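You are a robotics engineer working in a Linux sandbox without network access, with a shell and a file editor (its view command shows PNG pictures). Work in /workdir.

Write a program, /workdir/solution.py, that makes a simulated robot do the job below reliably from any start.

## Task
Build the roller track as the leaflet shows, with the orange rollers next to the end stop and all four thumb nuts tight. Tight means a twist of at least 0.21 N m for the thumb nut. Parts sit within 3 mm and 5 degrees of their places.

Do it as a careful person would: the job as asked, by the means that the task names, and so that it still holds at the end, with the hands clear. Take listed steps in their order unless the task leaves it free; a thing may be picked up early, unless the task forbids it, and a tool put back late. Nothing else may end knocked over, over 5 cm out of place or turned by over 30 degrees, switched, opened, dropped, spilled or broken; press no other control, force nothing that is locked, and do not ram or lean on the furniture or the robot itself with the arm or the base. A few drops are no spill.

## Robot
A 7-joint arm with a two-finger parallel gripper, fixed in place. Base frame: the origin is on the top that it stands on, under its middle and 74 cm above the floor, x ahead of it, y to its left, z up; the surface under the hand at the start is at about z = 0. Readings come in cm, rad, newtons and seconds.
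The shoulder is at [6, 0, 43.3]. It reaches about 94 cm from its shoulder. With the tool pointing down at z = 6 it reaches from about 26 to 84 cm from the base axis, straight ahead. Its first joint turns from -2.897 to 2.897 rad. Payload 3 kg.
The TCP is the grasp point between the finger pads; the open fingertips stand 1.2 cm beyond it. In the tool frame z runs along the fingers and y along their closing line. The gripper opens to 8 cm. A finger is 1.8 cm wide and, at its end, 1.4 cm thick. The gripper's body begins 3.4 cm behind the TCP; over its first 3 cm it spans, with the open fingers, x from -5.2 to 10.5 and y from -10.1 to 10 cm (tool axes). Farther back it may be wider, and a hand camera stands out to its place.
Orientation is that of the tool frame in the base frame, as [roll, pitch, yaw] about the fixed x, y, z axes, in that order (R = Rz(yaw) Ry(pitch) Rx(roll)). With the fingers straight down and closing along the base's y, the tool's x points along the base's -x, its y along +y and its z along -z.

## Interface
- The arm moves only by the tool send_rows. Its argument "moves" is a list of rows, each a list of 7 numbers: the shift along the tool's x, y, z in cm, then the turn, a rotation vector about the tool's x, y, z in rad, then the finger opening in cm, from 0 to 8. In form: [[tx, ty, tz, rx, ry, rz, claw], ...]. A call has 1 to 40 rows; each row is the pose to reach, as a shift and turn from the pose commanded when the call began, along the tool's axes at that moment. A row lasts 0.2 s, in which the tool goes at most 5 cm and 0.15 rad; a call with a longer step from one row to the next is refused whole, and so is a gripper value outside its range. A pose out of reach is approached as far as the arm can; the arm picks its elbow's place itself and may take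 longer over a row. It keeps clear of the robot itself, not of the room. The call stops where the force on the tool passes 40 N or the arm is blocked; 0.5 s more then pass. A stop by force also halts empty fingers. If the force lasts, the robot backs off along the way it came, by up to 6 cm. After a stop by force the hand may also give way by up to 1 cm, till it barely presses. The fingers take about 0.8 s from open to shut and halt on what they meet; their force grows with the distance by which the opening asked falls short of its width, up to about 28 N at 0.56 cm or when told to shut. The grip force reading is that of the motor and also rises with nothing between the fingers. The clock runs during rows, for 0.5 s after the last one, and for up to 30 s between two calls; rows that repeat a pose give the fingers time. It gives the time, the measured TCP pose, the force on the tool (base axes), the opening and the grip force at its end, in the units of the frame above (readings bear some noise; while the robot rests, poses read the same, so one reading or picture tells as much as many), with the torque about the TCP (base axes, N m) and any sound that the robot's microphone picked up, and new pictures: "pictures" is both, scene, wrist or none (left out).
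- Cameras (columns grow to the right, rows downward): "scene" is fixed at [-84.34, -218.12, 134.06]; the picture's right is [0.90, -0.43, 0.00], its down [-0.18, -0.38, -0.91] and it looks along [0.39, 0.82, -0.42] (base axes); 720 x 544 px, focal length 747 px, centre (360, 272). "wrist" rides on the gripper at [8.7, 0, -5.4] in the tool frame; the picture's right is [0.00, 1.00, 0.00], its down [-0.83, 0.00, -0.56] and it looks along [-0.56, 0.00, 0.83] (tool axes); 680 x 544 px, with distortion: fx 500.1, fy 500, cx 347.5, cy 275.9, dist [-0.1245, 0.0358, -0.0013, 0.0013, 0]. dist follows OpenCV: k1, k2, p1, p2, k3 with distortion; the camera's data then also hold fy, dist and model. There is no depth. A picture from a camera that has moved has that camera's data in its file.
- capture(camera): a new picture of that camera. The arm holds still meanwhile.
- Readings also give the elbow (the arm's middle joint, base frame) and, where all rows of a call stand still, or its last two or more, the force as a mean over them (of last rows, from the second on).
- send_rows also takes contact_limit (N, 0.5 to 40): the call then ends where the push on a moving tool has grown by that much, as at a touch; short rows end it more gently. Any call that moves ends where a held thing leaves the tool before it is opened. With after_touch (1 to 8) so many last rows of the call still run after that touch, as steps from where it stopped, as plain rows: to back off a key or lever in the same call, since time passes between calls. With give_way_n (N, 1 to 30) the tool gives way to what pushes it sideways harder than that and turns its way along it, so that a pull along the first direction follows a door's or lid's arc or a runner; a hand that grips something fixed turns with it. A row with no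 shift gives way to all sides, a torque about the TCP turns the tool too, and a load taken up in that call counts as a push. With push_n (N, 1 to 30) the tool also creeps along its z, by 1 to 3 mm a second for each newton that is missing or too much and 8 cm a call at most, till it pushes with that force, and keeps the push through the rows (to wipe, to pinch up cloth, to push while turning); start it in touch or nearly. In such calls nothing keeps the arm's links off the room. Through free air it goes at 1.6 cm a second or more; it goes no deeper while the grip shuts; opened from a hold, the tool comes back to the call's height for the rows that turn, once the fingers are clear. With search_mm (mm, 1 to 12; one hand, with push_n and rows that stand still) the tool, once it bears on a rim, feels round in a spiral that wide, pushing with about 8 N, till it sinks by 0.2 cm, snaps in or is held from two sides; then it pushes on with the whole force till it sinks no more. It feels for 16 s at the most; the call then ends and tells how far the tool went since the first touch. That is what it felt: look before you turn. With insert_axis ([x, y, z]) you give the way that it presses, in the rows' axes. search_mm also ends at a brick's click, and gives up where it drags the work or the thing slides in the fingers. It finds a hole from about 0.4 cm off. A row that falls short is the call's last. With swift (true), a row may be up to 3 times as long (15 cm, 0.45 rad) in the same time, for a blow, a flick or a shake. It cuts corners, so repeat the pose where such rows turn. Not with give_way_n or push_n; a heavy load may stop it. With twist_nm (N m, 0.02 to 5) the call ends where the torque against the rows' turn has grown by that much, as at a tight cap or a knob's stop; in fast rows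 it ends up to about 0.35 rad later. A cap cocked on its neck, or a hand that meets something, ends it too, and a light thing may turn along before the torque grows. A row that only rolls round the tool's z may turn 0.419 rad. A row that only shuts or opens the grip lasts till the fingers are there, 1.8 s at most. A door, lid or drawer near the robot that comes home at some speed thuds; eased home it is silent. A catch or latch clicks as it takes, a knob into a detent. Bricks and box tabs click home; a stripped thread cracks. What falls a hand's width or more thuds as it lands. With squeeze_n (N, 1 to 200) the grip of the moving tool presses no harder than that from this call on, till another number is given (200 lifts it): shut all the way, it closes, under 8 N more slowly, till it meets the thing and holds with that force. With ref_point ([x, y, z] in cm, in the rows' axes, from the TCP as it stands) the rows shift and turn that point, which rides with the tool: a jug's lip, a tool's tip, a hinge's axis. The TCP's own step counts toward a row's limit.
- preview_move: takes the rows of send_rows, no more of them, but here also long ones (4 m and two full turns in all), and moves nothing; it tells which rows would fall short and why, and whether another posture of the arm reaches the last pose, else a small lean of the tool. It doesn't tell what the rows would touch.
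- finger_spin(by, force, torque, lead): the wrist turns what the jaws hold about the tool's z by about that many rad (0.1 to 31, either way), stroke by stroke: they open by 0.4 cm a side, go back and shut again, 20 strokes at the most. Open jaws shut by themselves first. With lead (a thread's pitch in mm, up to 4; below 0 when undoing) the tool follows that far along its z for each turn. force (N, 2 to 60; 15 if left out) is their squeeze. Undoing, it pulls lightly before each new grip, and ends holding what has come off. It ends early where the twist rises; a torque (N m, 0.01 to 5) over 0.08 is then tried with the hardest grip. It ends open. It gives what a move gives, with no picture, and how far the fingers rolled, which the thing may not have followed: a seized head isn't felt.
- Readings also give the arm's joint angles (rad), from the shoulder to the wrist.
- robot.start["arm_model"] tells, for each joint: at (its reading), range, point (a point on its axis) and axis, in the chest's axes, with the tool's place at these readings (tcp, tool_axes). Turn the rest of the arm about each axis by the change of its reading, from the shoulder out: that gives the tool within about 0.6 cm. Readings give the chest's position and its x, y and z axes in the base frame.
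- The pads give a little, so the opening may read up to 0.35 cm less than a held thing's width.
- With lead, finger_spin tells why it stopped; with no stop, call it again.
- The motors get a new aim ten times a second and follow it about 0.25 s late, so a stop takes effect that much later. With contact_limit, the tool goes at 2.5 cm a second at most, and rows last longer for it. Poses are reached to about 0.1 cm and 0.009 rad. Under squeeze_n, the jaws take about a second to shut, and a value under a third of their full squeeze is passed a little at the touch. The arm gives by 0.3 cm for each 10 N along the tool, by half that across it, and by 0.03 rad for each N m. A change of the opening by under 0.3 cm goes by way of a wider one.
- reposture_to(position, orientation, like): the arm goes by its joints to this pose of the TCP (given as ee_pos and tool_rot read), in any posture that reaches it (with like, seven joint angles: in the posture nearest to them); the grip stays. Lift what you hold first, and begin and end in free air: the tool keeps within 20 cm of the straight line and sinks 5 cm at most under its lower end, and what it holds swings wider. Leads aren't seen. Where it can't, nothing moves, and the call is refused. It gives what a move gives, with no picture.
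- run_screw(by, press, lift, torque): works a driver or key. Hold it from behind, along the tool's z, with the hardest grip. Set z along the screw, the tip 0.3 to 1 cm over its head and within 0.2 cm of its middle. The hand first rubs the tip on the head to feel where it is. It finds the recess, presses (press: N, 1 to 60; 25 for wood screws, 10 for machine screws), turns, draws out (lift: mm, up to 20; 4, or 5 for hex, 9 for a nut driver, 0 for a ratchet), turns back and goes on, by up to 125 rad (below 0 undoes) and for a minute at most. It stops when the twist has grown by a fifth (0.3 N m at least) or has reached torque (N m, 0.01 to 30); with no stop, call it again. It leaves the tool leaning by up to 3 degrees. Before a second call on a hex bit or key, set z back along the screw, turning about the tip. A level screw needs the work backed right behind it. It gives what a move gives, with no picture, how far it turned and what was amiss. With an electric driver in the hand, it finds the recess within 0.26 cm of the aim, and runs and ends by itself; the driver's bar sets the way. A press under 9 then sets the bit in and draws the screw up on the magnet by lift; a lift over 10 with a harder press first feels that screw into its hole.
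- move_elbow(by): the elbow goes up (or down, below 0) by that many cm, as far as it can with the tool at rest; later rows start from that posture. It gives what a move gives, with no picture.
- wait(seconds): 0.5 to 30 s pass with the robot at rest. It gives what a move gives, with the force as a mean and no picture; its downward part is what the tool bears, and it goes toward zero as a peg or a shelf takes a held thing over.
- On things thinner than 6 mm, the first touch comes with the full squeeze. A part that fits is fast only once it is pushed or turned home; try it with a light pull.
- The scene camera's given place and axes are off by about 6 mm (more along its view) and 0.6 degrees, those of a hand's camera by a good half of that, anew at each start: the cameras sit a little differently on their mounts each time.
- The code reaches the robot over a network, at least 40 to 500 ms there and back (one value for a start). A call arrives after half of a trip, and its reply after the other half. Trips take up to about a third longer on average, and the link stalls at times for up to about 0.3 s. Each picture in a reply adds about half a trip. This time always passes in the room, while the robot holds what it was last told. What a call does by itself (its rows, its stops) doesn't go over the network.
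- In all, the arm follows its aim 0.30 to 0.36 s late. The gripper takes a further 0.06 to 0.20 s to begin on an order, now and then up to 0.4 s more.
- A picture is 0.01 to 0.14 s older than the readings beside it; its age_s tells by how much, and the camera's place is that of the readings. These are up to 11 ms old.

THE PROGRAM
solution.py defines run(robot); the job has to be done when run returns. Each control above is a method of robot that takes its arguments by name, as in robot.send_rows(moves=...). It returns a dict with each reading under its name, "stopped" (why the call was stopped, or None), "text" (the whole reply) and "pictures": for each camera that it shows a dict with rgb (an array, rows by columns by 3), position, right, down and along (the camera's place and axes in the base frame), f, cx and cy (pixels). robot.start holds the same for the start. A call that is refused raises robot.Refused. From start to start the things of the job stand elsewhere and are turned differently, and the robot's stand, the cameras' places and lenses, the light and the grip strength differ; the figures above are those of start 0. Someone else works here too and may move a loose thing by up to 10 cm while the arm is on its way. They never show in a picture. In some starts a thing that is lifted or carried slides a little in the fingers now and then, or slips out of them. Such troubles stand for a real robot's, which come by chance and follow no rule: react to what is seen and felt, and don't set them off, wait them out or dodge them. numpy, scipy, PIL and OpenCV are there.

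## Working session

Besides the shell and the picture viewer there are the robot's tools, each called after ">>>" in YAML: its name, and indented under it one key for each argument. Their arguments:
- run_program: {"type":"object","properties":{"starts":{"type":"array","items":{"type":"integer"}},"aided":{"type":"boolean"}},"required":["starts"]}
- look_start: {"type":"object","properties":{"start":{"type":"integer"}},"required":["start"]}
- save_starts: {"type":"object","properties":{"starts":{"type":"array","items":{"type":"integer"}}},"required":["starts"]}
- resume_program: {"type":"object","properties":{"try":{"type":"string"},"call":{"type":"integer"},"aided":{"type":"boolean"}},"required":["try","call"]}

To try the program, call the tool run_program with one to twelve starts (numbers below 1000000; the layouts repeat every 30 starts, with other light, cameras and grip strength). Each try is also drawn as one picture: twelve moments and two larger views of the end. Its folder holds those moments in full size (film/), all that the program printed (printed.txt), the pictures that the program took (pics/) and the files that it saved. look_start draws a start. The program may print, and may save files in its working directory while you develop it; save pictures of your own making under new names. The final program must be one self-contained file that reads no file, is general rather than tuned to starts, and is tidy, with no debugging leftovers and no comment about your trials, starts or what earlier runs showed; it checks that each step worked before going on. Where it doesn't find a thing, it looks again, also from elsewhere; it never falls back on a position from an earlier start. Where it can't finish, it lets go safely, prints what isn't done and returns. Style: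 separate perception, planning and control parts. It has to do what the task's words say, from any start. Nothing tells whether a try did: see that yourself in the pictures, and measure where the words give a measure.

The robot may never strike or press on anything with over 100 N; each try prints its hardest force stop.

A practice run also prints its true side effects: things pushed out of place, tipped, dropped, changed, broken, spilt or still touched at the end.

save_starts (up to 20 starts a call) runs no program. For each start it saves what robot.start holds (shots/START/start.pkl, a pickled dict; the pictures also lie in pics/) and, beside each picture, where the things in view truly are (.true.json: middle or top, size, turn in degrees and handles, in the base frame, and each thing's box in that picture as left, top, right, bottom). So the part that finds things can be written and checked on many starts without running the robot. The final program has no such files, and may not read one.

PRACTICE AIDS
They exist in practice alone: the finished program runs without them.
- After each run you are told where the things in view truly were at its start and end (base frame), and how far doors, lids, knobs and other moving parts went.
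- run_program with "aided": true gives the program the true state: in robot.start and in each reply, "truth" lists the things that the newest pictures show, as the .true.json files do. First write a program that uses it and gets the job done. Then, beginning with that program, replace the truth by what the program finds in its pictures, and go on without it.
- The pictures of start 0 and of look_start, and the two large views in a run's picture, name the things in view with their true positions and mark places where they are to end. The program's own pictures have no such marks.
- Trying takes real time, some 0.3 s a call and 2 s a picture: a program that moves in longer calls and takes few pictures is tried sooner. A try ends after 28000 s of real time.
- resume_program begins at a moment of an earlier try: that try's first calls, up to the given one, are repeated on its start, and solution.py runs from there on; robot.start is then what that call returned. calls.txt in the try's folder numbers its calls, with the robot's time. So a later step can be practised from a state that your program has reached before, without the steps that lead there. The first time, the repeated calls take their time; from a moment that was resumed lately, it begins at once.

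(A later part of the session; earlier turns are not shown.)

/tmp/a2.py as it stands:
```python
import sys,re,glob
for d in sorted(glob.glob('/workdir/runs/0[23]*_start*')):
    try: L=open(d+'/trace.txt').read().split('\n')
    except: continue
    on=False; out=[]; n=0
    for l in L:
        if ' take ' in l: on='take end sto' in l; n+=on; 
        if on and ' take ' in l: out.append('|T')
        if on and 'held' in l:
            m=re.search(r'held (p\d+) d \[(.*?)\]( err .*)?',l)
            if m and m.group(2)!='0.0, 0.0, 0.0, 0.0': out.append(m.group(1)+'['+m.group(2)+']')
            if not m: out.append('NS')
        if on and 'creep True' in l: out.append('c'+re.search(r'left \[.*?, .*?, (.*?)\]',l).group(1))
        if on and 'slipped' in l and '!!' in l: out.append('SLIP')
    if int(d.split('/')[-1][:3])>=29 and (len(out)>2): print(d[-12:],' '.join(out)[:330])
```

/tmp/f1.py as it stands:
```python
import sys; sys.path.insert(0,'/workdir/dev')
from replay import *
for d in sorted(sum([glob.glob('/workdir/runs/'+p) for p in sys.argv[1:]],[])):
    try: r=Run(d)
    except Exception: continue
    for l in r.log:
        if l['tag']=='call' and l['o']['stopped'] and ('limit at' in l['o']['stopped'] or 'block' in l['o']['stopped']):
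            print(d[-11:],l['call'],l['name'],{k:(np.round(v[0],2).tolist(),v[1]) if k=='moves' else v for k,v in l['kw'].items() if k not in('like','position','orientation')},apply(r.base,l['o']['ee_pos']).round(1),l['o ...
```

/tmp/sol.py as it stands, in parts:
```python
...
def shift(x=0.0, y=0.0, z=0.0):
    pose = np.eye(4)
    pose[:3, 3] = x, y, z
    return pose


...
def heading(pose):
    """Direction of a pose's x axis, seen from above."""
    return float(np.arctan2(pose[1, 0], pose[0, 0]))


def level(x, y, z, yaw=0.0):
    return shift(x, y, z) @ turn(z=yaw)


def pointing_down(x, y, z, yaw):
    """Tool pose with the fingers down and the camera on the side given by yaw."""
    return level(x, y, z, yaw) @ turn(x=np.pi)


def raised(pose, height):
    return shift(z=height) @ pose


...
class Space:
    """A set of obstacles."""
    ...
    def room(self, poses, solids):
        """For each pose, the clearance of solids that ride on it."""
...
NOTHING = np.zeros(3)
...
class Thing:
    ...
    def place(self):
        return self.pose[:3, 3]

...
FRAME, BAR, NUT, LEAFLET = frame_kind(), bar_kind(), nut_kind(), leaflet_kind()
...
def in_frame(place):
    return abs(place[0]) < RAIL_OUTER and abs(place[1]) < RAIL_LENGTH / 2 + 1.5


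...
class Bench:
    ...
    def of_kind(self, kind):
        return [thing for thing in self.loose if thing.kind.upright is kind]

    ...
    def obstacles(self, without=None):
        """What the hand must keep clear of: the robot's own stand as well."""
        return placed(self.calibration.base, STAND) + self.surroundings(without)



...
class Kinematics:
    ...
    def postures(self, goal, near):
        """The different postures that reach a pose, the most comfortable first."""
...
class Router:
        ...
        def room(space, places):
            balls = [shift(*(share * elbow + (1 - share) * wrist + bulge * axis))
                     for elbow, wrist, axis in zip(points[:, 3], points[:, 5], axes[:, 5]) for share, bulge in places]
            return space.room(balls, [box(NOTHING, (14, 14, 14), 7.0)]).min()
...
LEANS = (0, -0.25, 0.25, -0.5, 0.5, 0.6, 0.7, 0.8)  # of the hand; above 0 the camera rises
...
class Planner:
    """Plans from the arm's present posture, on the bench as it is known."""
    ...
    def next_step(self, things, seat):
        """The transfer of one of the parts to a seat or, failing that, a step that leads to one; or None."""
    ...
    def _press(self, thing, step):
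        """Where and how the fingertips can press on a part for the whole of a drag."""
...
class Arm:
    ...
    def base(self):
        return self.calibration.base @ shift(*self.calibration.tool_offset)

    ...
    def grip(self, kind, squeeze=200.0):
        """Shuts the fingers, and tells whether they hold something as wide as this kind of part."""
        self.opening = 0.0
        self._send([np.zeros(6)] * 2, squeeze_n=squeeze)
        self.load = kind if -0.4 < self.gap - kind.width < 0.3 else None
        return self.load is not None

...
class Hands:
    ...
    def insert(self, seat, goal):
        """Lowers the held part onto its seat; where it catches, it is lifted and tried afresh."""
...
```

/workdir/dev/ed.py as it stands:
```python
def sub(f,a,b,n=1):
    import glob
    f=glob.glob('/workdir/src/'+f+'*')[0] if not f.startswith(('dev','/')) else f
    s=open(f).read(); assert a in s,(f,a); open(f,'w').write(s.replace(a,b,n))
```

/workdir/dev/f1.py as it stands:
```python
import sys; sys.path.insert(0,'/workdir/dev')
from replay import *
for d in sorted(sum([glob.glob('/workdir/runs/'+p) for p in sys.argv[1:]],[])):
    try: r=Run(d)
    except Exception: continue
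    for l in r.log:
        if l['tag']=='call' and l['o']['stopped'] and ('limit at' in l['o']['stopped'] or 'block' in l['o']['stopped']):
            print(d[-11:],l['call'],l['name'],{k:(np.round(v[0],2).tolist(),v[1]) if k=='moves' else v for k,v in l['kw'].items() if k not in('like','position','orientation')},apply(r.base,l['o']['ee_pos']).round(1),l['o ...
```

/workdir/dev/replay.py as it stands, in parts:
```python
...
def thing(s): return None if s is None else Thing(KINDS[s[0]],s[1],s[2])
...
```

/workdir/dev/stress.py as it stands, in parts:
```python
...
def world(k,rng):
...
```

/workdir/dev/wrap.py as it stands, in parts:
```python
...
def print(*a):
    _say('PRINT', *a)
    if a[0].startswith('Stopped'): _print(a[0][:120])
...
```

```bash
cd /workdir; cat > /tmp/e4.py <<'E'
import sys; sys.path.insert(0,'/workdir/dev')
from ed import sub
sub('40','''LEANS = (0, -0.25, 0.25, -0.5, 0.5, 0.6, 0.7, 0.8)  # of the hand; above 0 the camera rises
LOW_LEANS = (1.0, 1.15, 1.3)  # to reach under the robot's plate
''','''LEANS = (0, -0.25, 0.25, -0.5, 0.5, -0.6, 0.6, 0.7, 0.8)  # of the hand; above 0 the camera rises
LOW_LEANS = (0.9, 1.0, 1.07, 1.14, 1.22, 1.3)  # to reach under the robot's plate, or up to a wall
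''')
sub('40','''        steps = [np.array([x, y, 0.0]) for x in (0, -1,''','''        things = [thing for thing in things if self._press(thing, NOTHING)]
        steps = [np.array([x, y, 0.0]) for x in (0, -1,''')
sub('40','''        options = []
        for offset, yaw, pitch in itertools.product(offsets, np.arange(12) * np.pi / 6, (*LEANS, *LOW_LEANS)):
''','''        yaws, options = np.radians(np.arange(0, 360, 10 if thing.kind.upright is NUT else 30)), []
        for offset, yaw, pitch in itertools.product(offsets, yaws, (*LEANS, *LOW_LEANS)):
''')
E
python3 /tmp/e4.py; cat > dev/moved.py <<'E'
"""last nut moved at random: FIRST LAST"""
import sys; sys.path.insert(0,'/workdir/dev')
from stress import *
def setup(seed,place=None):
    rng=np.random.default_rng(seed); K,b=world(seed%30,rng); b.ends=(-60.5,60.5)
    for seat in b.seats[:12]: b.loose.remove(b.of_kind(seat.kind)[0]); b.built[seat]=Thing(seat.kind,seat.pose)
    b.leaflet.pose=level(13.8,0,0); nuts=[n for n in b.of_kind(NUT) if not in_frame(n.place)]; t=nuts[rng.integers(len(nuts))]
    for n,seat in zip([n for n in b.of_kind(NUT) if n is not t],b.seats[12:]): b.loose.remove(n); b.built[seat]=Thing(NUT,seat.pose)
    t0=t.place.copy()
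    for _ in range(100):
        a=rng.uniform(0,2*np.pi); p=shift(*(rng.uniform(5,10)*np.array([np.cos(a),np.sin(a)])))@t.pose
        if Space(b.obstacles(t)).room([raised(p,.7)],t.kind.solids)[0]>.5 and not in_frame(p[:3,3]) and -40<p[0,3]<12 and p[1,3]<57.5: t.pose=p; break
    if place is not None: t.pose=level(*place,.75)
    pose=pointing_down(0,20,25,np.pi); return K,b,t,t0,pose,K.postures(pose,K.rest)[0],rng
def one(seed,place=None):
    K,b,t,t0,pose,q,rng=setup(seed,place); seat=b.seats[15]; out=[]; T0=time.time(); p0=t.place.copy()
    for _ in range(5):
        s=Planner(K,b,q,pose).next_step([t],seat)
        if s is None: out.append('FAIL'); break
        if isinstance(s,Drag):
            st=(s.end-s.touch)[:3,3]; out.append('D(%.0f,%.0f;%.2f)'%(st[0],st[1],np.arccos(-s.touch[2,2]))); t.pose=shift(*(st*rng.uniform(.9,1)))@t.pose
        else:
            out.append('T%.2f'%np.arccos(-s.grip.pose[2,2]))
            if s.seat is seat: break
            t.pose=s.seat.pose
    else: out.append('FAIL loop')
    print(seed,seed%30,'base %.0f %.0f'%(K.base[1,3],np.degrees(heading(K.base))),t0[:2].round(0),p0[:2].round(1),' '.join(out),'%.0fs'%(time.time()-T0),flush=True)
if __name__=='__main__':
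    for k in range(int(sys.argv[1]),int(sys.argv[2])): one(k)
E
(timeout 200 python3 dev/moved.py 0 200 > /tmp/m1.txt 2>&1 &); sleep 5; timeout 195 python3 dev/moved.py 1000 1200 > /tmp/m2.txt 2>&1; cat /tmp/m1.txt /tmp/m2.txt | wc -l; grep -h "FAIL\|Error\|D(" /tmp/m1.txt /tmp/m2.txt
```

```text
382
33 3 base 11 0 [-23.  22.] [-29.9  20.7] FAIL 2s
88 28 base 1 0 [-31.  46.] [-35.1  54.5] D(0,-3;1.07) T0.25 T0.00 5s
122 2 base -24 0 [-10.  51.] [-3.3 54.9] FAIL 32s
123 3 base 11 0 [-23.  22.] [-20.5  14.7] FAIL 2s
126 6 base -4 0 [-12.  23.] [-13.7  16.1] D(1,0;0.25) T0.50 T0.00 7s
136 16 base -25 45 [-2. 51.] [ 4.3 56.7] FAIL 2s
1000 10 base 11 0 [-22.  29.] [-27.6  21.6] FAIL 2s
1024 4 base 1 0 [-23.  22.] [-21.2  16.9] D(1,0;0.50) T0.50 T0.00 5s
1090 10 base 10 0 [-23.  37.] [-30.2  31.3] FAIL 2s
1108 28 base 0 0 [-30.  27.] [-30.5  20. ] D(0,3;1.00) T0.80 T0.00 5s
1143 3 base 11 0 [-23.  22.] [-27.   16.8] FAIL 2s
1150 10 base 11 0 [-22.  29.] [-30.7  25.8] FAIL 2s
1155 15 base 1 0 [-34.  28.] [-31.6  18. ] FAIL 2s
1173 3 base 10 0 [-12.  26.] [-14.5  17.5] FAIL 2s
```

```bash
cd /workdir; timeout 250 python3 dev/stuck.py 034_start407 028_start273 2>&1 | cut -c1-200 | head -4; for s in 407 418 394 402; do echo == $s; grep -B7 -A3 "!!.*OutOfReach" runs/034_start$s/trace.txt | cut -c1-190 | head -11; done; python3 dev/f1.py 034_start405 2>&1 | tail -5 | cut -c1-250
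```

```text
34_start407 ['thumb nut[-24.7  56.9   0.8] y0.00 t[0. 0.]'] -> ('drag', array([ 0., -3.,  0.])) 9s
28_start273 ['thumb nut[-29.2  29.8   0.8] y0.00 t[0. 0.]'] -> None 2s
28_start273 ['head nut[ 5.1 16.3  2.9] y-0.00 t[-0.01 -0.  ]'] -> None 1s
28_start273 ['edge nut[-4.7  6.8  3.3] y1.62 t[-0.09 -0.  ]'] -> None 2s
== 407
[ 548 c320] ADVANCE guide bar on the far rail
[ 548 c320]  take guide b [-24.02, -6.92, 0.86] y1.55 s0.99 grip [-11.5, 0.0, -0.7, 0.0, 0.0, -3.14] 4.2 -> guide bar on the far rail
[ 548 c320]   steer -sss- [-0.1, -0.1, 0.2, 2.7, 0.1, 1.4, 0.0] [-1.6, 0.6, 0.2, 2.7, -2.5, 0.2, -0.5]
[ 566 c324]   REFUSED reposture_to it found no way there; nothing moved [-0.38, -0.46, -0.13, 2.96, -0.19, 0.91, -3.13] [-0.43, 0.24, -0.98, 2.91, -2.03, -0.22, -0.91]
[ 569 c326]   REFUSED reposture_to it found no way there; nothing moved [-0.44, -0.11, -0.52, 2.93, -1.1, 0.35, -2.02] [-0.43, 0.24, -0.98, 2.91, -2.03, -0.22, -0.91]
[ 571 c328]   REFUSED reposture_to it found no way there; nothing moved [-0.57, 0.06, -0.62, 2.92, -1.56, 0.07, -1.48] [-0.43, 0.24, -0.98, 2.91, -2.03, -0.22, -0.91]
[ 571 c329]   REFUSED reposture_to it found no way there; nothing moved [-0.57, 0.06, -0.62, 2.92, -1.56, 0.07, -1.48] [-0.5, 0.15, -0.8, 2.92, -1.8, -0.07, -1.2]
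[ 571 c329]   !! swing OutOfReach the arm does not reach a pose
[ 571 c329] PRINT Trouble with the guide bar on the far rail: the arm does not reach a pose.
[ 571 c329]   let go at [-18.08, -21.99, 15.36]
[ 573 c331] ADVANCE guide bar on the far rail
== 418
[ 600 c325] ADVANCE guide bar on the far rail
[ 600 c325]  drag guide b [-22.83, -0.92, 0.87] y1.39 s0.98 [-25.95, -18.07, 3.16] [0.0, -6.0, 0.0]
[ 600 c325]   steer -ss- [0.1, -0.3, -0.1, 2.5, -0.0, 1.2, 0.0] [-1.5, 0.5, -0.1, 2.9, -0.9, -0.1, -2.1]
[ 614 c328]   REFUSED reposture_to it found no way there; nothing moved [0.16, -0.34, -0.16, 2.43, -0.06, 1.25, 0.04] [-1.11, -1.0, -0.18, 2.96, -0.02, 1.38, -2.58]
[ 617 c330]   REFUSED reposture_to it found no way there; nothing moved [-0.47, -0.67, -0.17, 2.7, -0.04, 1.32, -1.27] [-1.11, -1.0, -0.18, 2.96, -0.02, 1.38, -2.58]
[ 617 c331]   REFUSED reposture_to it found no way there; nothing moved [-0.47, -0.67, -0.17, 2.7, -0.04, 1.32, -1.27] [-0.79, -0.83, -0.17, 2.83, -0.03, 1.35, -1.92]
[ 618 c333]   REFUSED reposture_to it found no way there; nothing moved [-0.65, -0.75, -0.16, 2.76, -0.03, 1.33, -1.61] [-0.79, -0.83, -0.17, 2.83, -0.03, 1.35, -1.92]
[ 618 c333]   !! swing OutOfReach the arm does not reach a pose
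[ 618 c333] PRINT Trouble with the guide bar on the far rail: the arm does not reach a pose.
[ 618 c333]   let go at [-13.57, -17.06, 39.82]
[ 620 c334] ADVANCE guide bar on the far rail
== 394
[ 635 c350]   steer -ss-- [0.2, -0.3, 0.1, 2.7, 0.2, 1.3, 0.2] [-1.2, 0.6, 0.3, 2.7, -2.5, 0.2, 0.0]
[ 652 c357]   again True p89 d [-0.01, -0.06, 0.05, 0.0, -0.0] s1.00 
[ 654 c358]   creep False left [-0.01, -0.02, -0.04] F [0.6, 0.3, -0.1] T [-0.01, -0.01, 0.03]
[ 657 c360]   creep False left [0.04, 0.0, 0.0] F [0.6, -0.9, -0.1] T [0.02, 0.01, -0.02]
[ 658 c361]   grip True 2.19 37.7 [-14.34, -10.01, 2.14]
[ 662 c365]   held p90 d [0.007, 0.027, -0.606, -0.044] 
[ 662 c365]   !! no clear way
[ 662 c365]   !! bring OutOfReach the arm does not reach a pose
[ 662 c365] PRINT Trouble with the guide bar on the near rail: the arm does not reach a pose.
[ 662 c365]  PUT BACK
[ 664 c366]   !! no clear way
== 402
[ 935 c494]   steer -ss-- [0.0, -0.3, -0.6, 2.4, -0.1, 1.2, 0.3] [-0.3, 0.4, 0.1, 2.8, -2.5, 0.1, -1.6]
[ 950 c501]   again True p135 d [-0.05, -0.09, 0.06, 0.0, -0.0] s0.92 
[ 954 c502]   creep False left [-0.01, -0.04, -0.07] F [0.8, 0.3, -0.9] T [0.03, 0.02, 0.04]
[ 958 c504]   creep False left [-0.01, -0.02, -0.03] F [0.0, -0.6, -0.3] T [0.0, 0.01, -0.01]
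[ 960 c505]   grip True 2.17 38.7 [-22.93, 5.4, 1.61]
[ 965 c509]   held p136 d [0.054, -0.014, -0.002, -0.003] 
[ 965 c509]   !! no clear way
[ 965 c509]   !! bring OutOfReach the arm does not reach a pose
[ 965 c509] PRINT Trouble with the guide bar on the far rail: the arm does not reach a pose.
[ 965 c509]  PUT BACK
[ 969 c510]   !! no clear way
34_start405 291 send_rows {'moves': ([-0.46, 8.98, -0.39, 0.0, 0.0, 0.0, 0.0], 30), 'contact_limit': 20.0} [-24.2  14.4   3.2] [0.0, -0.3, 0.3] row 4: the force on the tool passed its limit at 40 N (the  [ 0.   0.7  0.4  2.8 -0.1  0.3  0.4]
```

```bash
cd /workdir; python3 /tmp/a2.py | grep 034_ ; grep -h "confirm end stop" runs/034_*/trace.txt | sed 's/.*slot //' | cut -c1-150 | awk 'length>70'; grep -B6 -A12 "Slipped" runs/034_start402/trace.txt | grep -v steer | cut -c1-160
```

```text
034_start402 |T c-3.35 c-2.45 c-3.45 c-3.32 c-2.82 c-2.83 c-4.4 c-4.27 c-0.33 |T c-0.25
034_start405 |T c-0.27 c-0.38 c-0.09 c-0.46
034_start407 |T c-0.25 c-0.55
034_start409 |T c-0.28 p74[0.51, 0.0, -0.341, 0.128] p75[-0.649, 0.0, 0.297, -0.132] c-0.3 p76[0.063, 0.0, -0.871, -0.094]
034_start418 |T c-3.43 c-3.0 c-0.3 c-0.48
True p68 [([-0.08, 0.02, -0.49, -0.01, -0.02, -0.0], 0.99), ([-0.2, 0.04, -0.14, -0.01, -0.01, -0.01], 0.98)] 
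True p69 [([-0.04, -0.05, -0.43, -0.01, -0.03, -0.0], 0.99), ([-0.17, 0.0, -0.1, -0.0, -0.01, -0.0], 0.98)] 
[ 571 c292] ADVANCE orange roller in notch 8
[ 571 c292]  take orange  [0.51, 40.75, 2.32] y0.00 s0.78 grip [0.0, 0.0, -0.35, -0.0, 0.0, -3.14] 4.6 -> orange roller in notch 8
[ 578 c295]   again True p86 d [0.02, 0.07, 0.03, 0.0, 0.0] s0.91 
[ 581 c296]   creep False left [0.0, 0.04, -0.04] F [-0.1, 0.5, 0.3] T [0.01, -0.01, 0.03]
[ 586 c299]   creep False left [-0.05, 0.02, -0.03] F [0.2, -0.1, -1.2] T [-0.01, 0.0, -0.01]
[ 588 c300]   grip True 2.71 39.1 [0.5, 40.8, 2.72]
[ 592 c303]   !! move Slipped the orange roller slipped out of the fingers
[ 592 c303] PRINT Trouble with the orange roller in notch 8: the orange roller slipped out of the fingers.
[ 592 c303]   let go at [0.56, 40.77, 5.68]
[ 595 c305] search ['orange roller'] [0.8, 40.81, 11.55]
[ 606 c312]   add orange  [0.54, 40.86, 2.4] y0.00 s0.84 
[ 621 c318] INSPECT []
[ 621 c318] ADVANCE orange roller in notch 8
[ 621 c318]  take orange  [0.54, 40.86, 2.4] y0.00 s0.84 grip [0.0, 0.0, -0.35, 0.0, 0.0, -3.14] 4.6 -> orange roller in notch 8
[ 627 c321]   again True p93 d [0.01, 0.0, -0.06, 0.0, -0.0] s0.95 
[ 631 c322]   creep False left [-0.12, -0.3, -0.17] F [0.4, -0.7, 0.4] T [0.02, -0.02, -0.01]
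[ 635 c324]   creep False left [-0.0, 0.01, 0.07] F [-0.2, -0.1, -0.7] T [0.0, 0.02, -0.03]
[ 637 c325]   grip True 2.7 39.1 [0.56, 40.83, 2.61]
[ 641 c329]   held p94 d [0.028, 0.072, 0.029, 0.001] 
```

```bash
cd /workdir && ls && ls src dev && wc -l src/*.py && cat /tmp/a10.py && cat dev/mk.sh
```

```text
dev
pics
runs
shots
solution.py
src
start0
trace.txt
dev:
cam.py
data.py
drop.py
drop2.py
drops.py
ed.py
exp_kin.py
f1.py
f2.py
heldset.py
kin.py
layouts.pkl
layouts.py
lib0.py
lib1.py
lib2.py
meas.py
mk.sh
mont.py
moved.py
moves.py
plantest.py
replay.py
slips.py
stress.py
stuck.py
survey_run.py
tight.py
tr.sh
tw.py
wayout.py
wrap.py

src:
00_head.py
10_parts.py
20_view.py
25_find.py
28_bench.py
30_kin.py
35_route.py
40_plan.py
50_arm.py
55_scout.py
60_job.py
   170 src/00_head.py
   238 src/10_parts.py
   263 src/20_view.py
   229 src/25_find.py
   130 src/28_bench.py
    96 src/30_kin.py
   157 src/35_route.py
   369 src/40_plan.py
   188 src/50_arm.py
   174 src/55_scout.py
   340 src/60_job.py
  2354 total
import sys; sys.path.insert(0,'/workdir/dev')
from stress import *
for k in sys.argv[1:]: play(int(k),0)
#!/bin/sh
cd /workdir
cat src/*.py > solution.py
[ "$1" = final ] || cat dev/wrap.py $1 >> solution.py
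python -c "import ast;ast.parse(open('solution.py').read())" && python -m pyflakes solution.py 2>/dev/null | head
```

```bash
cd /workdir && cat dev/stress.py && cat src/40_plan.py
```

```text
"""offline plan of bars and nuts with noise and moved nuts: FIRST LAST [moves]"""
import sys; sys.path.insert(0,'/workdir/dev')
from replay import *
L=pickle.load(open('/workdir/dev/layouts.pkl','rb')); st=pickle.load(open('/workdir/shots/0/start.pkl','rb'))
def world(k,rng):
    B,yaw,yf,T=L[k]; B=shift(*rng.normal(0,.08,3))@B; cal=Calibration(base=B); K=Kinematics(st); K.base=B
    b=Bench(cal,True,(-60,60)); b.seats=seats_in_order(-1)
    for y,kd in zip([27.65,31.9,36.45,40.7,45.25,-28.75,-33.25,-37.55,-41.95],'sssossoss'): b.add(Thing(STEEL_ROLLER if kd=='s' else ORANGE_ROLLER,level(0.5,y,2.35)))
    b.add(Thing(STOP,level(-14.5,-34.05,4.35,np.pi/2))); b.leaflet=Thing(LEAFLET,level(10.0,0,0)); b.leaflet_home=b.leaflet.place
    n=lambda:rng.normal(0,.05,2)
    for t in T:
        if 'bar' in t['name']: b.add(Thing(BAR,level(*(t['p'][:2]+n()),.86,t['a']+rng.normal(0,.004))))
        if 'nut' in t['name']: b.add(Thing(NUT,level(*(t['p'][:2]+n()),.75)))
    while len(b.of_kind(NUT))<4:
        t=Thing(NUT,level(rng.uniform(-36,-12),rng.uniform(22,50),.75))
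        if Space(b.obstacles()).room([raised(t.pose,.0)],[box((0,0,.6),(2.8,2.8,.4))])[0]>.9: b.add(t)
    return K,b
def move(b,t,rng):
    for _ in range(100):
        a=rng.uniform(0,7); p=shift(*(rng.uniform(4,10)*np.array([np.cos(a),np.sin(a)])))@t.pose
        if Space(b.obstacles(t)).room([raised(p,.7)],t.kind.solids)[0]>.5 and not in_frame(p[:3,3]) and -40<p[0,3]<9 and p[1,3]<57: t.pose=p; return
def play(seed,moves=1,stop=None):
    rng=np.random.default_rng(seed); K,b=world(seed%30,rng); pose=pointing_down(0,0,25,np.pi); q=K.postures(pose,K.rest)[0]; out=[]; T0=time.time(); S=dict(q=q,pose=pose)
    P=lambda:Planner(K,b,S['q'],S['pose'])
    def mv(r): S['q'],S['pose']=r.joints,r.legs[-1].pose
    def line(corners):
        q=K.follow(S['q'],along(S['pose'],corners,2.5))
        if q is not None: S['q']=q[-1]; S['pose']=corners[-1]
    def do(t,seat):
        mv(t.approach)
        if isinstance(t,Drag):
            line([t.touch,t.end,t.end@shift(z=-4)]); s=t.end[:3,3]-t.touch[:3,3]; out.append('D%s(%.1f,%.0f)'%(t.thing.kind.name[0],s[0],s[1]))
            t.thing.pose=shift(*(s*rng.uniform(.9,1)))@t.thing.pose@turn(z=rng.normal(0,.008)); return
        line([t.grip.pose,*t.lift]); b.loose.remove(t.thing); held=in_hand(t.grip.pose,t.thing.pose)
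        g,r=next(((g,r) for g in P().goals(t.seat,held,margin=-.15) for r in [P().carry(t.seat,g,held,S['q'],S['pose'])] if r),(t.seat.pose,None))
        if r: mv(r); tool=g@inverse(held); line([tool,raised(tool,3)])
        else: out.append('!carry')
        if t.seat is seat: b.built[seat]=Thing(seat.kind,seat.pose)
        else: b.loose.append(Thing(t.seat.kind,t.seat.pose))
        out.append(t.seat.kind.name[0]+('' if t.seat.built_in else 'P'))
    for _ in range(4):
        t=P().rescue([n for n in b.of_kind(NUT) if in_frame(n.place)])
        if t: do(t,None)
    for seat in b.seats[:10]: b.loose.remove(b.of_kind(seat.kind)[0]); b.built[seat]=Thing(seat.kind,seat.pose)
    b.leaflet.pose=level(13.8,0,0); when=rng.integers(12,16,moves)
    for i,seat in list(enumerate(b.seats))[10:]:
        if i in when: move(b,rng.choice(b.of_kind(NUT)),rng)
        for a in range(8):
            things=b.of_kind(seat.kind); t=P().next_step(things,seat)
            if t is None: break
            do(t,seat)
            if seat in b.built: break
        if seat not in b.built:
            out.append('FAIL '+seat.name+str([x.place[:2].round(1).tolist() for x in things]))
            if stop: return P(),seat,things
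            b.loose.remove(things[0]); b.built[seat]=Thing(seat.kind,seat.pose)
    print(seed,seed%30,'base y %.0f'%K.base[1,3],' '.join(out),'%.0fs'%(time.time()-T0),flush=True)
if __name__=='__main__':
    for k in range(int(sys.argv[1]),int(sys.argv[2])): play(k,*map(int,sys.argv[3:]))
# =============================================================================
# Planning: views, grips and pushes
# =============================================================================

CAMERA_PITCH = 0.598
LEAFLET_BACK, LEAFLET_TRAVEL = 13.7, 4.3
FIRST_TURN, LONGEST_STROKE = 2.5, 5.1
LEANS = (0, -0.25, 0.25, -0.5, 0.5, -0.6, 0.6, 0.7, 0.8)  # of the hand; above 0 the camera rises
LOW_LEANS = (0.9, 1.0, 1.07, 1.14, 1.22, 1.3)  # to reach under the robot's plate, or up to a wall


def aimed(turned, target, range_, mount):
    """The tool pose, turned like this, that has a target in the middle of the picture."""
    camera = turned @ mount
    return shift(*(target - range_ * camera[:3, 2] - camera[:3, 3])) @ turned


def viewpoints(target, range_, mount, base, yaws=(np.pi, 0.0, np.pi / 2, -np.pi / 2)):
    """Tool poses that put a target in the middle of the picture, the steepest views first."""
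    outward = np.subtract(target, base[:3, 3]) * [1, 1, 0]
    axis = np.cross(outward / np.linalg.norm(outward), UP)
    for slant, yaw in itertools.product((0.0, 0.25, 0.5, -0.25), yaws):
        yield aimed(turn(*(slant * axis)) @ pointing_down(0, 0, 0, yaw) @ turn(y=CAMERA_PITCH), target, range_, mount)


@dataclass
class Grip:
    """The tool's pose on a part, the opening on the way there, and how little it is liked."""
    pose: np.ndarray
    opening: float
    cost: float


def grip_on(thing, offset, height, yaw, pitch=0.0, roll=0.0):
    return thing.pose @ pointing_down(offset, 0, height, yaw) @ turn(y=pitch) @ turn(x=roll)


def roller_grips(roller):
    """Beside a close neighbour the opening is narrow, and the hand higher, aside or aslant."""
    return [Grip(grip_on(roller, 0, 0, yaw, roll=roll) @ shift(0, aside, -height), opening,
                 3 * abs(roll) + height + 6 * max(height - 0.7, 0) + 0.1 * (opening < 4))
            for yaw in (np.pi, 0) for roll in np.arange(-5, 6) * 0.11 for height in (0.1, 0.35, 0.7, 1.0, 1.3, 1.7)
            for opening, aside in ((4.6, 0), (3.1, 0), (3.1, -0.1), (3.1, 0.1))]


def stop_grips(stop):
    return [Grip(grip_on(stop, 1.5 * np.cos(yaw), height, yaw), 2.6, height) for yaw in (np.pi, 0) for height in (1.1, 2.0)]


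def bar_grips(bar):
    """The grip is off the middle, with the nearer hole in the camera's sight; the cost is the risk of sagging."""
    return [Grip(grip_on(bar, offset * np.cos(yaw), height, yaw, roll=roll), opening,
                 0.1 * offset * (0.6 * height + 5 * abs(roll)) + 0.2 * (4.2 - opening))
            for offset in (10, 11.5, 13) for height in (0.7, 1.0, 1.25) for yaw in (np.pi, 0)
            for roll in (0, -0.07, 0.07, -0.13, 0.13) for opening in (4.2, 3.0)]


def nut_grips(nut):
    """The pads take the nut between them, with the fingertips just above its lower face."""
    grips = []
    for yaw, pitch, height in itertools.product(np.radians(np.arange(0, 360, 15)), LEANS, (-0.5, -0.1)):
        tips = 0.5 * np.cos(pitch) + 0.9 * abs(np.sin(pitch))
        pose = grip_on(nut, 0, height + tips, yaw, pitch) @ shift(z=0.5 - FINGERTIP)
        grips += [Grip(pose, opening, 3 * abs(pitch) + height + 0.2 * (5 - opening)) for opening in (5.0, 3.5)]
    return grips


def fallen_nut_grips(nut):
    """The more the hand leans, the further it can turn the nut over."""
    grips = []
    for yaw, pitch in itertools.product(np.arange(8) * np.pi / 4 if nut.kind is NUT_ON_HEAD else (0, np.pi), (-0.5, 0.8, 0)):
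        tips = 0.5 * np.cos(pitch) + 0.9 * abs(np.sin(pitch))
        pose = grip_on(nut, 0.25 * (nut.kind is NUT_ON_EDGE), max(tips - nut.kind.height / 2 + 0.25, -0.1), yaw, pitch)
        grips += [Grip(pose @ shift(z=0.5 - FINGERTIP), opening, 0.2 * (5 - opening) + (not pitch)) for opening in (5.0, 3.5)]
    return grips


def flat_stop_grips(stop):
    """The fingertips go down on both sides of the plate, as far as they can and as near to its middle."""
    return [Grip(grip_on(stop, offset, height, yaw, pitch) @ shift(0.9 * np.sign(pitch), 0, -FINGERTIP),
                 8.0, 0.2 * abs(offset) + abs(pitch) + height)
            for offset in np.linspace(-7, 7, 9) for height in (-1.0, -0.5, -0.15) for yaw in (np.pi, 0)
            for pitch in (0, -0.25, 0.25)]


def upended_stop_grips(stop):
    """The hand comes in aslant over a long edge."""
    return [Grip(grip_on(stop, -2.2 * np.cos(yaw), height, yaw, pitch), 2.6, 0.1 * height + abs(pitch - 1.1))
            for yaw in (np.pi, 0) for pitch in (0.8, 1.0, 1.2, 1.4) for height in (3.0, 5.0, 6.9)]


GRIPS = {STEEL_ROLLER: roller_grips, ORANGE_ROLLER: roller_grips, STOP: stop_grips, BAR: bar_grips, NUT: nut_grips,
         NUT_ASLANT: fallen_nut_grips, NUT_ON_EDGE: fallen_nut_grips, NUT_ON_HEAD: fallen_nut_grips,
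         FLAT_STOP: flat_stop_grips, UPENDED_STOP: upended_stop_grips}


def release_opening(kind):
    return min(kind.width + (0.45 if kind in ROLLERS else 0.9), 8.0)


def trial_goals(seat, goal):
    """Where to aim a part in turn while it catches; the stop is tried further and further to its two sides."""
    if seat.kind.upright is STOP:
        thin = goal[:3, seat.kind.solids[0][0][:3, 1].argmax()]
        return [shift(*(offset * thin)) @ goal for offset in (0, 0, 0.12, -0.12, 0.25, -0.25, 0.4, -0.4)]
    return [shift(*offset) @ goal for offset in ((0, 0), (0, 0), (0.13, 0), (-0.13, 0), (0, 0.12), (0, -0.12))]


def way_in(seat, goal, tool):
    """The poses of a part from just above its seat to a little below it."""
    top, bottom = raised(goal, seat.entry + 0.5), raised(goal, -0.3)
    poses = [top, *straight_path(top, bottom, 0.13)]
    if seat.kind is STOP and seat.built_in:
        # One corner goes in first, well clear of the slot's end; that end then guides the other corner in.
        corner = shift(-STOP_SIZE[0] / 2, 0, -STOP.height / 2)
        top, *corners = [goal @ corner @ shift(inward, 0, seat.entry - depth) @ turn(y=-tilt) @ inverse(corner)
                         for inward, depth, tilt in ((0.45, -0.7, 0.12), (0.45, 0.9, 0.12), (0.0, 0.9, 0.12),
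                                                     (-0.08, 0.9, 0.06), (-0.11, 1.0, 0.0), (0.0, 1.5, 0.0))]
        poses = [top, *along(top, [*corners, bottom], 0.13)]
    if seat.kind is BAR and seat.built_in:
        # The bar sways about the stud next to the hand, so that its other hole finds its stud too.
        stud = min((goal @ shift(side * STUD_ALONG) for side in (-1, 1)), key=lambda pose: distance(pose, tool))
        poses[4:20] = [stud @ turn(z=0.008 * np.sin(k * np.pi / 4)) @ inverse(stud) @ pose
                       for k, pose in enumerate(poses[4:20], 1)]
    return poses


@dataclass
class Transfer:
    """How a part gets from where it lies to a seat."""
    thing: Thing
    grip: Grip
    approach: Route
    lift: list
    seat: Seat


@dataclass
class Drag:
    """How a part is drawn over the table by the tips of the shut fingers."""
    thing: Thing
    approach: Route
    touch: np.ndarray
    end: np.ndarray


class Planner:
    """Plans from the arm's present posture, on the bench as it is known."""

    def __init__(self, kinematics, bench, joints, pose):
        self.kinematics, self.bench, self.joints, self.pose = kinematics, bench, joints, pose

    def router(self, solids, without=None):
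        return Router(self.kinematics, self.bench, self.joints, solids, without)

    def route(self, goal, solids, then=()):
        return self.router(solids).route(self.joints, self.pose, goal, then)

    def grips(self, thing, margin=TIGHT, standing_for=None):
        """The grips on a part that touch nothing else, the best first."""
        space, result = Space(self.bench.obstacles(standing_for or thing)), []
        grips = GRIPS[thing.kind](thing)
        for opening in {grip.opening for grip in grips}:
            chosen = [grip for grip in grips if grip.opening == opening]
            poses = [grip.pose for grip in chosen]
            fits = Space(thing.solids).room(poses, PALM) > TIGHT
            rooms = np.minimum(space.room(poses, PALM), space.room([raised(pose, 0.3) for pose in poses], fingers(opening)))
            fits &= space.room(poses, fingers(opening)) > TIGHT
            for grip, room in zip(itertools.compress(chosen, fits), rooms[fits]):
                if room > margin:
                    grip.cost += max(0.0, 0.6 - room) + 0.03 * np.linalg.norm(step_between(self.pose, grip.pose)[3:])
                    result.append(grip)
        return sorted(result, key=lambda grip: grip.cost)

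    def has_room(self, seat, tool, without=None, margin=-0.15):
        """Whether the hand can go down to this pose, and open, with a part for a seat."""
        if seat.built_in and tool[2, 2] > (-0.99 if seat.kind is NUT else -0.95):
            return False
        poses = [raised(tool, rise) for rise in (0.1, 1, 2, 3, 4)]
        return Space(self.bench.obstacles(without)).room(poses, hand(release_opening(seat.kind))).min() > margin

    def goals(self, seat, held, without=None, margin=0.25):
        """The poses of a held part on its seat that leave room for the hand and that the arm reaches."""
        poses = [seat.pose @ turn(z=2 * np.pi * k / seat.kind.symmetry) for k in range(seat.kind.symmetry)]
        for pose in sorted(poses, key=lambda pose: np.linalg.norm(step_between(self.pose, pose @ inverse(held))[3:])):
            tool = pose @ inverse(held)
            if self.has_room(seat, tool, without, margin) and self.kinematics.postures(tool, self.joints):
                yield pose

    def carry(self, seat, goal, held, joints, start, without=None):
        """The route of a held part to just above its seat."""
        tool = goal @ inverse(held)
        above = raised(tool, seat.entry + 0.9)
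        then = [tool, tool @ turn(z=FIRST_TURN)] if seat.kind is NUT and seat.built_in else [tool]
        solids = hand(seat.kind.width) + placed(held, seat.kind.solids)
        return self.router(solids, without).route(joints, start, above, then)

    def transfer(self, things, seats):
        """The best way to bring one of the parts to one of the seats, or None."""
        options = sorted(((thing, grip) for thing in things for grip in self.grips(thing)), key=lambda pair: pair[1].cost)
        effort = 0
        for thing, grip in options:
            held = in_hand(grip.pose, thing.pose)
            targets = list(itertools.islice(((seat, goal) for seat in seats for goal in self.goals(seat, held, thing)), 6))
            if not targets or not self.kinematics.postures(grip.pose, self.joints):
                continue
            lift = self._lift(thing, grip, held)
            for approach, joints in self._approaches(grip.pose, hand(grip.opening), lift, thing) if lift else []:
                for seat, goal in targets:
                    if self.carry(seat, goal, held, joints, lift[-1], thing):
                        return Transfer(thing, grip, approach, lift, seat)
                    effort += 4
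            effort += bool(lift)
            if effort > 100:
                break
        return None

    def _lift(self, thing, grip, held):
        """Corners that take a part up and, where something is above it, out from under that."""
        router = self.router(hand(thing.kind.width) + placed(held, thing.kind.solids), thing)
        free = raised(grip.pose, 3.2 if thing.kind.upright is STOP else 1.2)
        outwards = [amount * way + rise * UP for amount, rise in ((2, 0), (4, 0), (7, 0), (7, 2), (9, 2))
                    for way in (self.kinematics.base[:3, 0], np.eye(3)[0])]
        for aside in [NOTHING, -4 * grip.pose[:3, 2], *outwards]:
            corners = [shift(*aside) @ free, shift(*(aside + 7 * UP)) @ free]
            if router.can_leave(free, corners):
                return [free, corners[0], raised(corners[0], 2.0)]
        return None

    def _approaches(self, touch, solids, then, thing):
        """Routes to a pose to look from before the hand goes down, each with the posture at the end of then."""
        router = self.router(solids)
        for rise in (8.0, 5.5, 3.0):
            hover = touch @ shift(z=-rise)
            if self.router(solids, thing).clear(hover, [touch], TIGHT):
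                for route in router.routes(self.joints, self.pose, hover, [touch, *then]):
                    yield route, router.follow(route.joints, hover, [touch, *then])

    def _can_be_taken(self, thing, standing_for, seats, margin=COMFORTABLE):
        """Whether a part that lay like this would have a grip with this much room round it."""
        for grip in self.grips(thing, margin, standing_for)[:12]:
            held = in_hand(grip.pose, thing.pose)
            if (any(True for seat in seats for _ in self.goals(seat, held, standing_for))
                    and all(self.kinematics.postures(grip.pose @ shift(z=-rise), self.joints) for rise in (0, 5.5))
                    and self._lift(standing_for, grip, held)):
                return True
        return False

    def _free_places(self, nut):
        """Places on the table, past the ends of the bars, that have room for a nut and the hand; the nearest first."""
        poses = [level(x, side * y, 0.0) for x in (-14, -17, -20) for side in (-1, 1) for y in range(26, 50, 3)]
        rooms = Space(self.bench.obstacles(nut)).room(poses, [box((0, 0, 4), (2, 2, 0))])
        others = Space(self.bench.parts(nut) + self.bench.fixtures).room(poses, [box((0, 0, 0.8), (5, 5, 1), 0.5)])
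        reaches = np.linalg.norm([pose[:2, 3] - apply(self.kinematics.base, self.kinematics.points[0])[:2] for pose in poses], axis=1)
        free = itertools.compress(poses, (rooms > 2.9) & (others > 1.5) & (reaches > 36) & (reaches < 68))
        return sorted(free, key=lambda pose: distance(pose, nut.pose))

    def _parking(self, nut, seats):
        """Places from which a nut, lying as it does, is easy to take on to one of the seats."""
        parked = (Thing(nut.kind, raised(place, LOOKS[nut.kind].usual_height) @ turn(z=quarters * np.pi / 2))
                  for place in self._free_places(nut) for quarters in range(4 if nut.kind.symmetry == 1 else 1))
        handy = (thing for thing in parked if not seats or self._can_be_taken(thing, nut, seats))
        return [Seat("parking place", nut.kind, thing.pose, 0.3, built_in=False) for thing in itertools.islice(handy, 4)]

    def _free_cradles(self, roller):
        """Empty cradles in which a roller has room for the fingers on both sides."""
        rooms = Space(self.bench.parts()).room(self.bench.cradles or [roller.pose], roller.kind.solids)
        return [Seat("empty cradle", roller.kind, pose, 1.5, built_in=False)
                for pose in itertools.compress(self.bench.cradles, rooms > 1.7)]

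    def righting(self, thing):
        """Places on which a fallen part stands a quarter turn nearer to upright: on the table, or in its holder."""
        if thing.kind.upright is NUT:
            height, angle = {NUT_ON_HEAD: (1.45, 1.3), NUT_ON_EDGE: (0.95, 1.3), NUT_ASLANT: (0.8, 0.7)}[thing.kind]
            poses = [level(*place[:2, 3], height, yaw) @ turn(y=-angle)
                     for place in self._free_places(thing)[:7:3] for yaw in np.arange(8) * np.pi / 4]
            return [Seat("parking place", thing.kind, pose, 0.3, built_in=False) for pose in poses]
        holder = self.bench.holder
        if holder is None:
            return []
        if thing.kind is FLAT_STOP:
            holder = raised(holder, (UPENDED_STOP.height - STOP.height) / 2) @ turn(z=np.pi / 2)
        return [Seat("stop's holder", thing.kind, holder @ turn(z=yaw) @ turn(y=-np.pi / 2), 2.5, built_in=False)
                for yaw in (0, np.pi)]

    def next_step(self, things, seat):
        """The transfer of one of the parts to a seat or, failing that, a step that leads to one; or None."""
        upright = [thing for thing in things if thing.kind is seat.kind]
        steps = [(self.transfer, [thing for thing in upright if in_frame(thing.place) or is_askew(thing)], [seat]),
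                 (self.transfer, upright, [seat]), (self.rescue, upright, [seat])]
        for thing in (thing for thing in things if thing.kind.fallen_from):
            steps += [(plan, [thing], self.righting(thing)) for plan in (self.transfer, self.rescue)]
        return next(filter(None, (plan(things, seats) for plan, things, seats in steps)), None)

    def rescue(self, things, seats=()):
        """A way to get at one of the parts in an awkward place: a nut is parked, a roller's neighbour is moved,
        or else the part is dragged."""
        for roller, other in itertools.product(things, self.bench.loose):
            if roller.kind in ROLLERS and other.kind in ROLLERS and 0 < distance(roller.pose, other.pose) < 4:
                transfer = self.transfer([other], self._free_cradles(other))
                if transfer:
                    return transfer
        for nut in (thing for thing in things if thing.kind.upright is NUT):
            parking = self._parking(nut, seats)
            transfer = self.transfer([nut], parking)
            if transfer:
                return transfer
            seats = [*seats, *parking[:1]]
        return self._drag([thing for thing in things if thing.kind.upright is NUT or thing.kind in (BAR, FLAT_STOP)], seats)

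    def _drag(self, things, seats):
        """The shortest drag after which one of the parts can be taken, comfortably if that can be; or None."""
        things = [thing for thing in things if self._press(thing, NOTHING)]
        steps = [np.array([x, y, 0.0]) for x in (0, -1, 1, -2, 2, -3, 3, -4.5, 4.5, -6, 6, 8) for y in range(-18, 19, 3) if x or y]
        for margin, step, thing in itertools.product((COMFORTABLE, 2 * TIGHT), sorted(steps, key=np.linalg.norm), things):
            way = [thing.pose, *straight_path(thing.pose, shift(*step) @ thing.pose),
                   level(*(thing.place + step)[:2], LOOKS[thing.kind].usual_height, heading(thing.pose))]
            rooms = Space(self.bench.obstacles(thing)).room([raised(pose, 0.35) for pose in way], thing.kind.solids)
            free = rooms >= min(rooms[0] - 0.1, 0.3)
            moved = Thing(thing.kind, way[-1] if free[-1] else way[-2])
            if free[:-1].all() and self._can_be_taken(moved, thing, seats, margin):
                drag = self._press(thing, step)
                if drag:
                    return drag
        return None

    def _press(self, thing, step):
        """Where and how the fingertips can press on a part for the whole of a drag."""
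        offsets = [offset for offset in (0, -4, 4, -7, 7, -11, 11, -14, 14, -18, 18) if abs(offset) < thing.kind.outline[:, 0].max()]
        yaws, options = np.radians(np.arange(0, 360, 10 if thing.kind.upright is NUT else 30)), []
        for offset, yaw, pitch in itertools.product(offsets, yaws, (*LEANS, *LOW_LEANS)):
            spot = grip_on(thing, offset, thing.kind.height / 2, yaw) @ shift(-0.5 * (pitch in LOW_LEANS))
            touch = spot @ turn(y=pitch) @ shift(0.9 * np.sign(pitch), 0, -FINGERTIP)
            options.append((0.05 * abs(offset) + 2 * abs(pitch), touch))
        poses = np.array([touch for _, touch in options])
        space = Space(self.bench.obstacles(thing))
        rooms = np.min([space.room(shift(*(share * step)) @ poses, hand(0.0)) for share in np.linspace(0, 1, 6)], 0)
        rooms = np.minimum(rooms, Space(thing.solids).room(poses, PALM))
        for _, touch in sorted(itertools.compress(options, rooms > 0.25), key=lambda option: option[0])[:30]:
            end = shift(*step) @ touch
            for approach, _ in self._approaches(touch, hand(0.0), [end, end @ shift(z=-4)], thing):
                return Drag(thing, approach, touch, end)
        return None

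    def leaflet_push(self):
        """Tool poses before and after a push with both fingertips that leaves room for the hand on the far rail."""
        leaflet = self.bench.leaflet
        skew = abs(np.sin(heading(leaflet.pose)))
        leeway = self.bench.leaflet_home[0] + LEAFLET_TRAVEL - leaflet.place[0]
        if leaflet.place[0] - STUD_ALONG * skew > LEAFLET_BACK - 0.4 or leeway < 0.5:
            return None
        height = 7.2
        touch = (level(leaflet.place[0] + height * LEAFLET_RUN / LEAFLET_HEIGHT, leaflet.place[1], height)
                 @ pointing_down(0, 0, 0, np.pi) @ turn(y=-0.35) @ shift(0.9, 0, -FINGERTIP))
        travel = np.clip(LEAFLET_BACK + 0.3 - leaflet.place[0], 0.5, leeway)
        return shift(x=-1.5) @ touch, shift(x=travel) @ touch

    def stroke(self, nut, most):
        """How far the tool can roll about a nut, up to the given angle in its direction."""
        router, joints, angle = self.router(hand(release_opening(NUT)), nut), self.joints, 0.0
        while abs(angle) < abs(most):
            here, angle = self.pose @ turn(z=angle), angle + np.copysign(0.3, most)
            there = self.pose @ turn(z=angle)
            joints = router.follow(joints, here, [there]) if router.clear(here, [there], TIGHT) else None
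            if joints is None or self.kinematics.slack(joints) < min(0.15, self.kinematics.slack(self.joints) - 0.03):
                return angle - np.copysign(0.3, most)
        return angle
```

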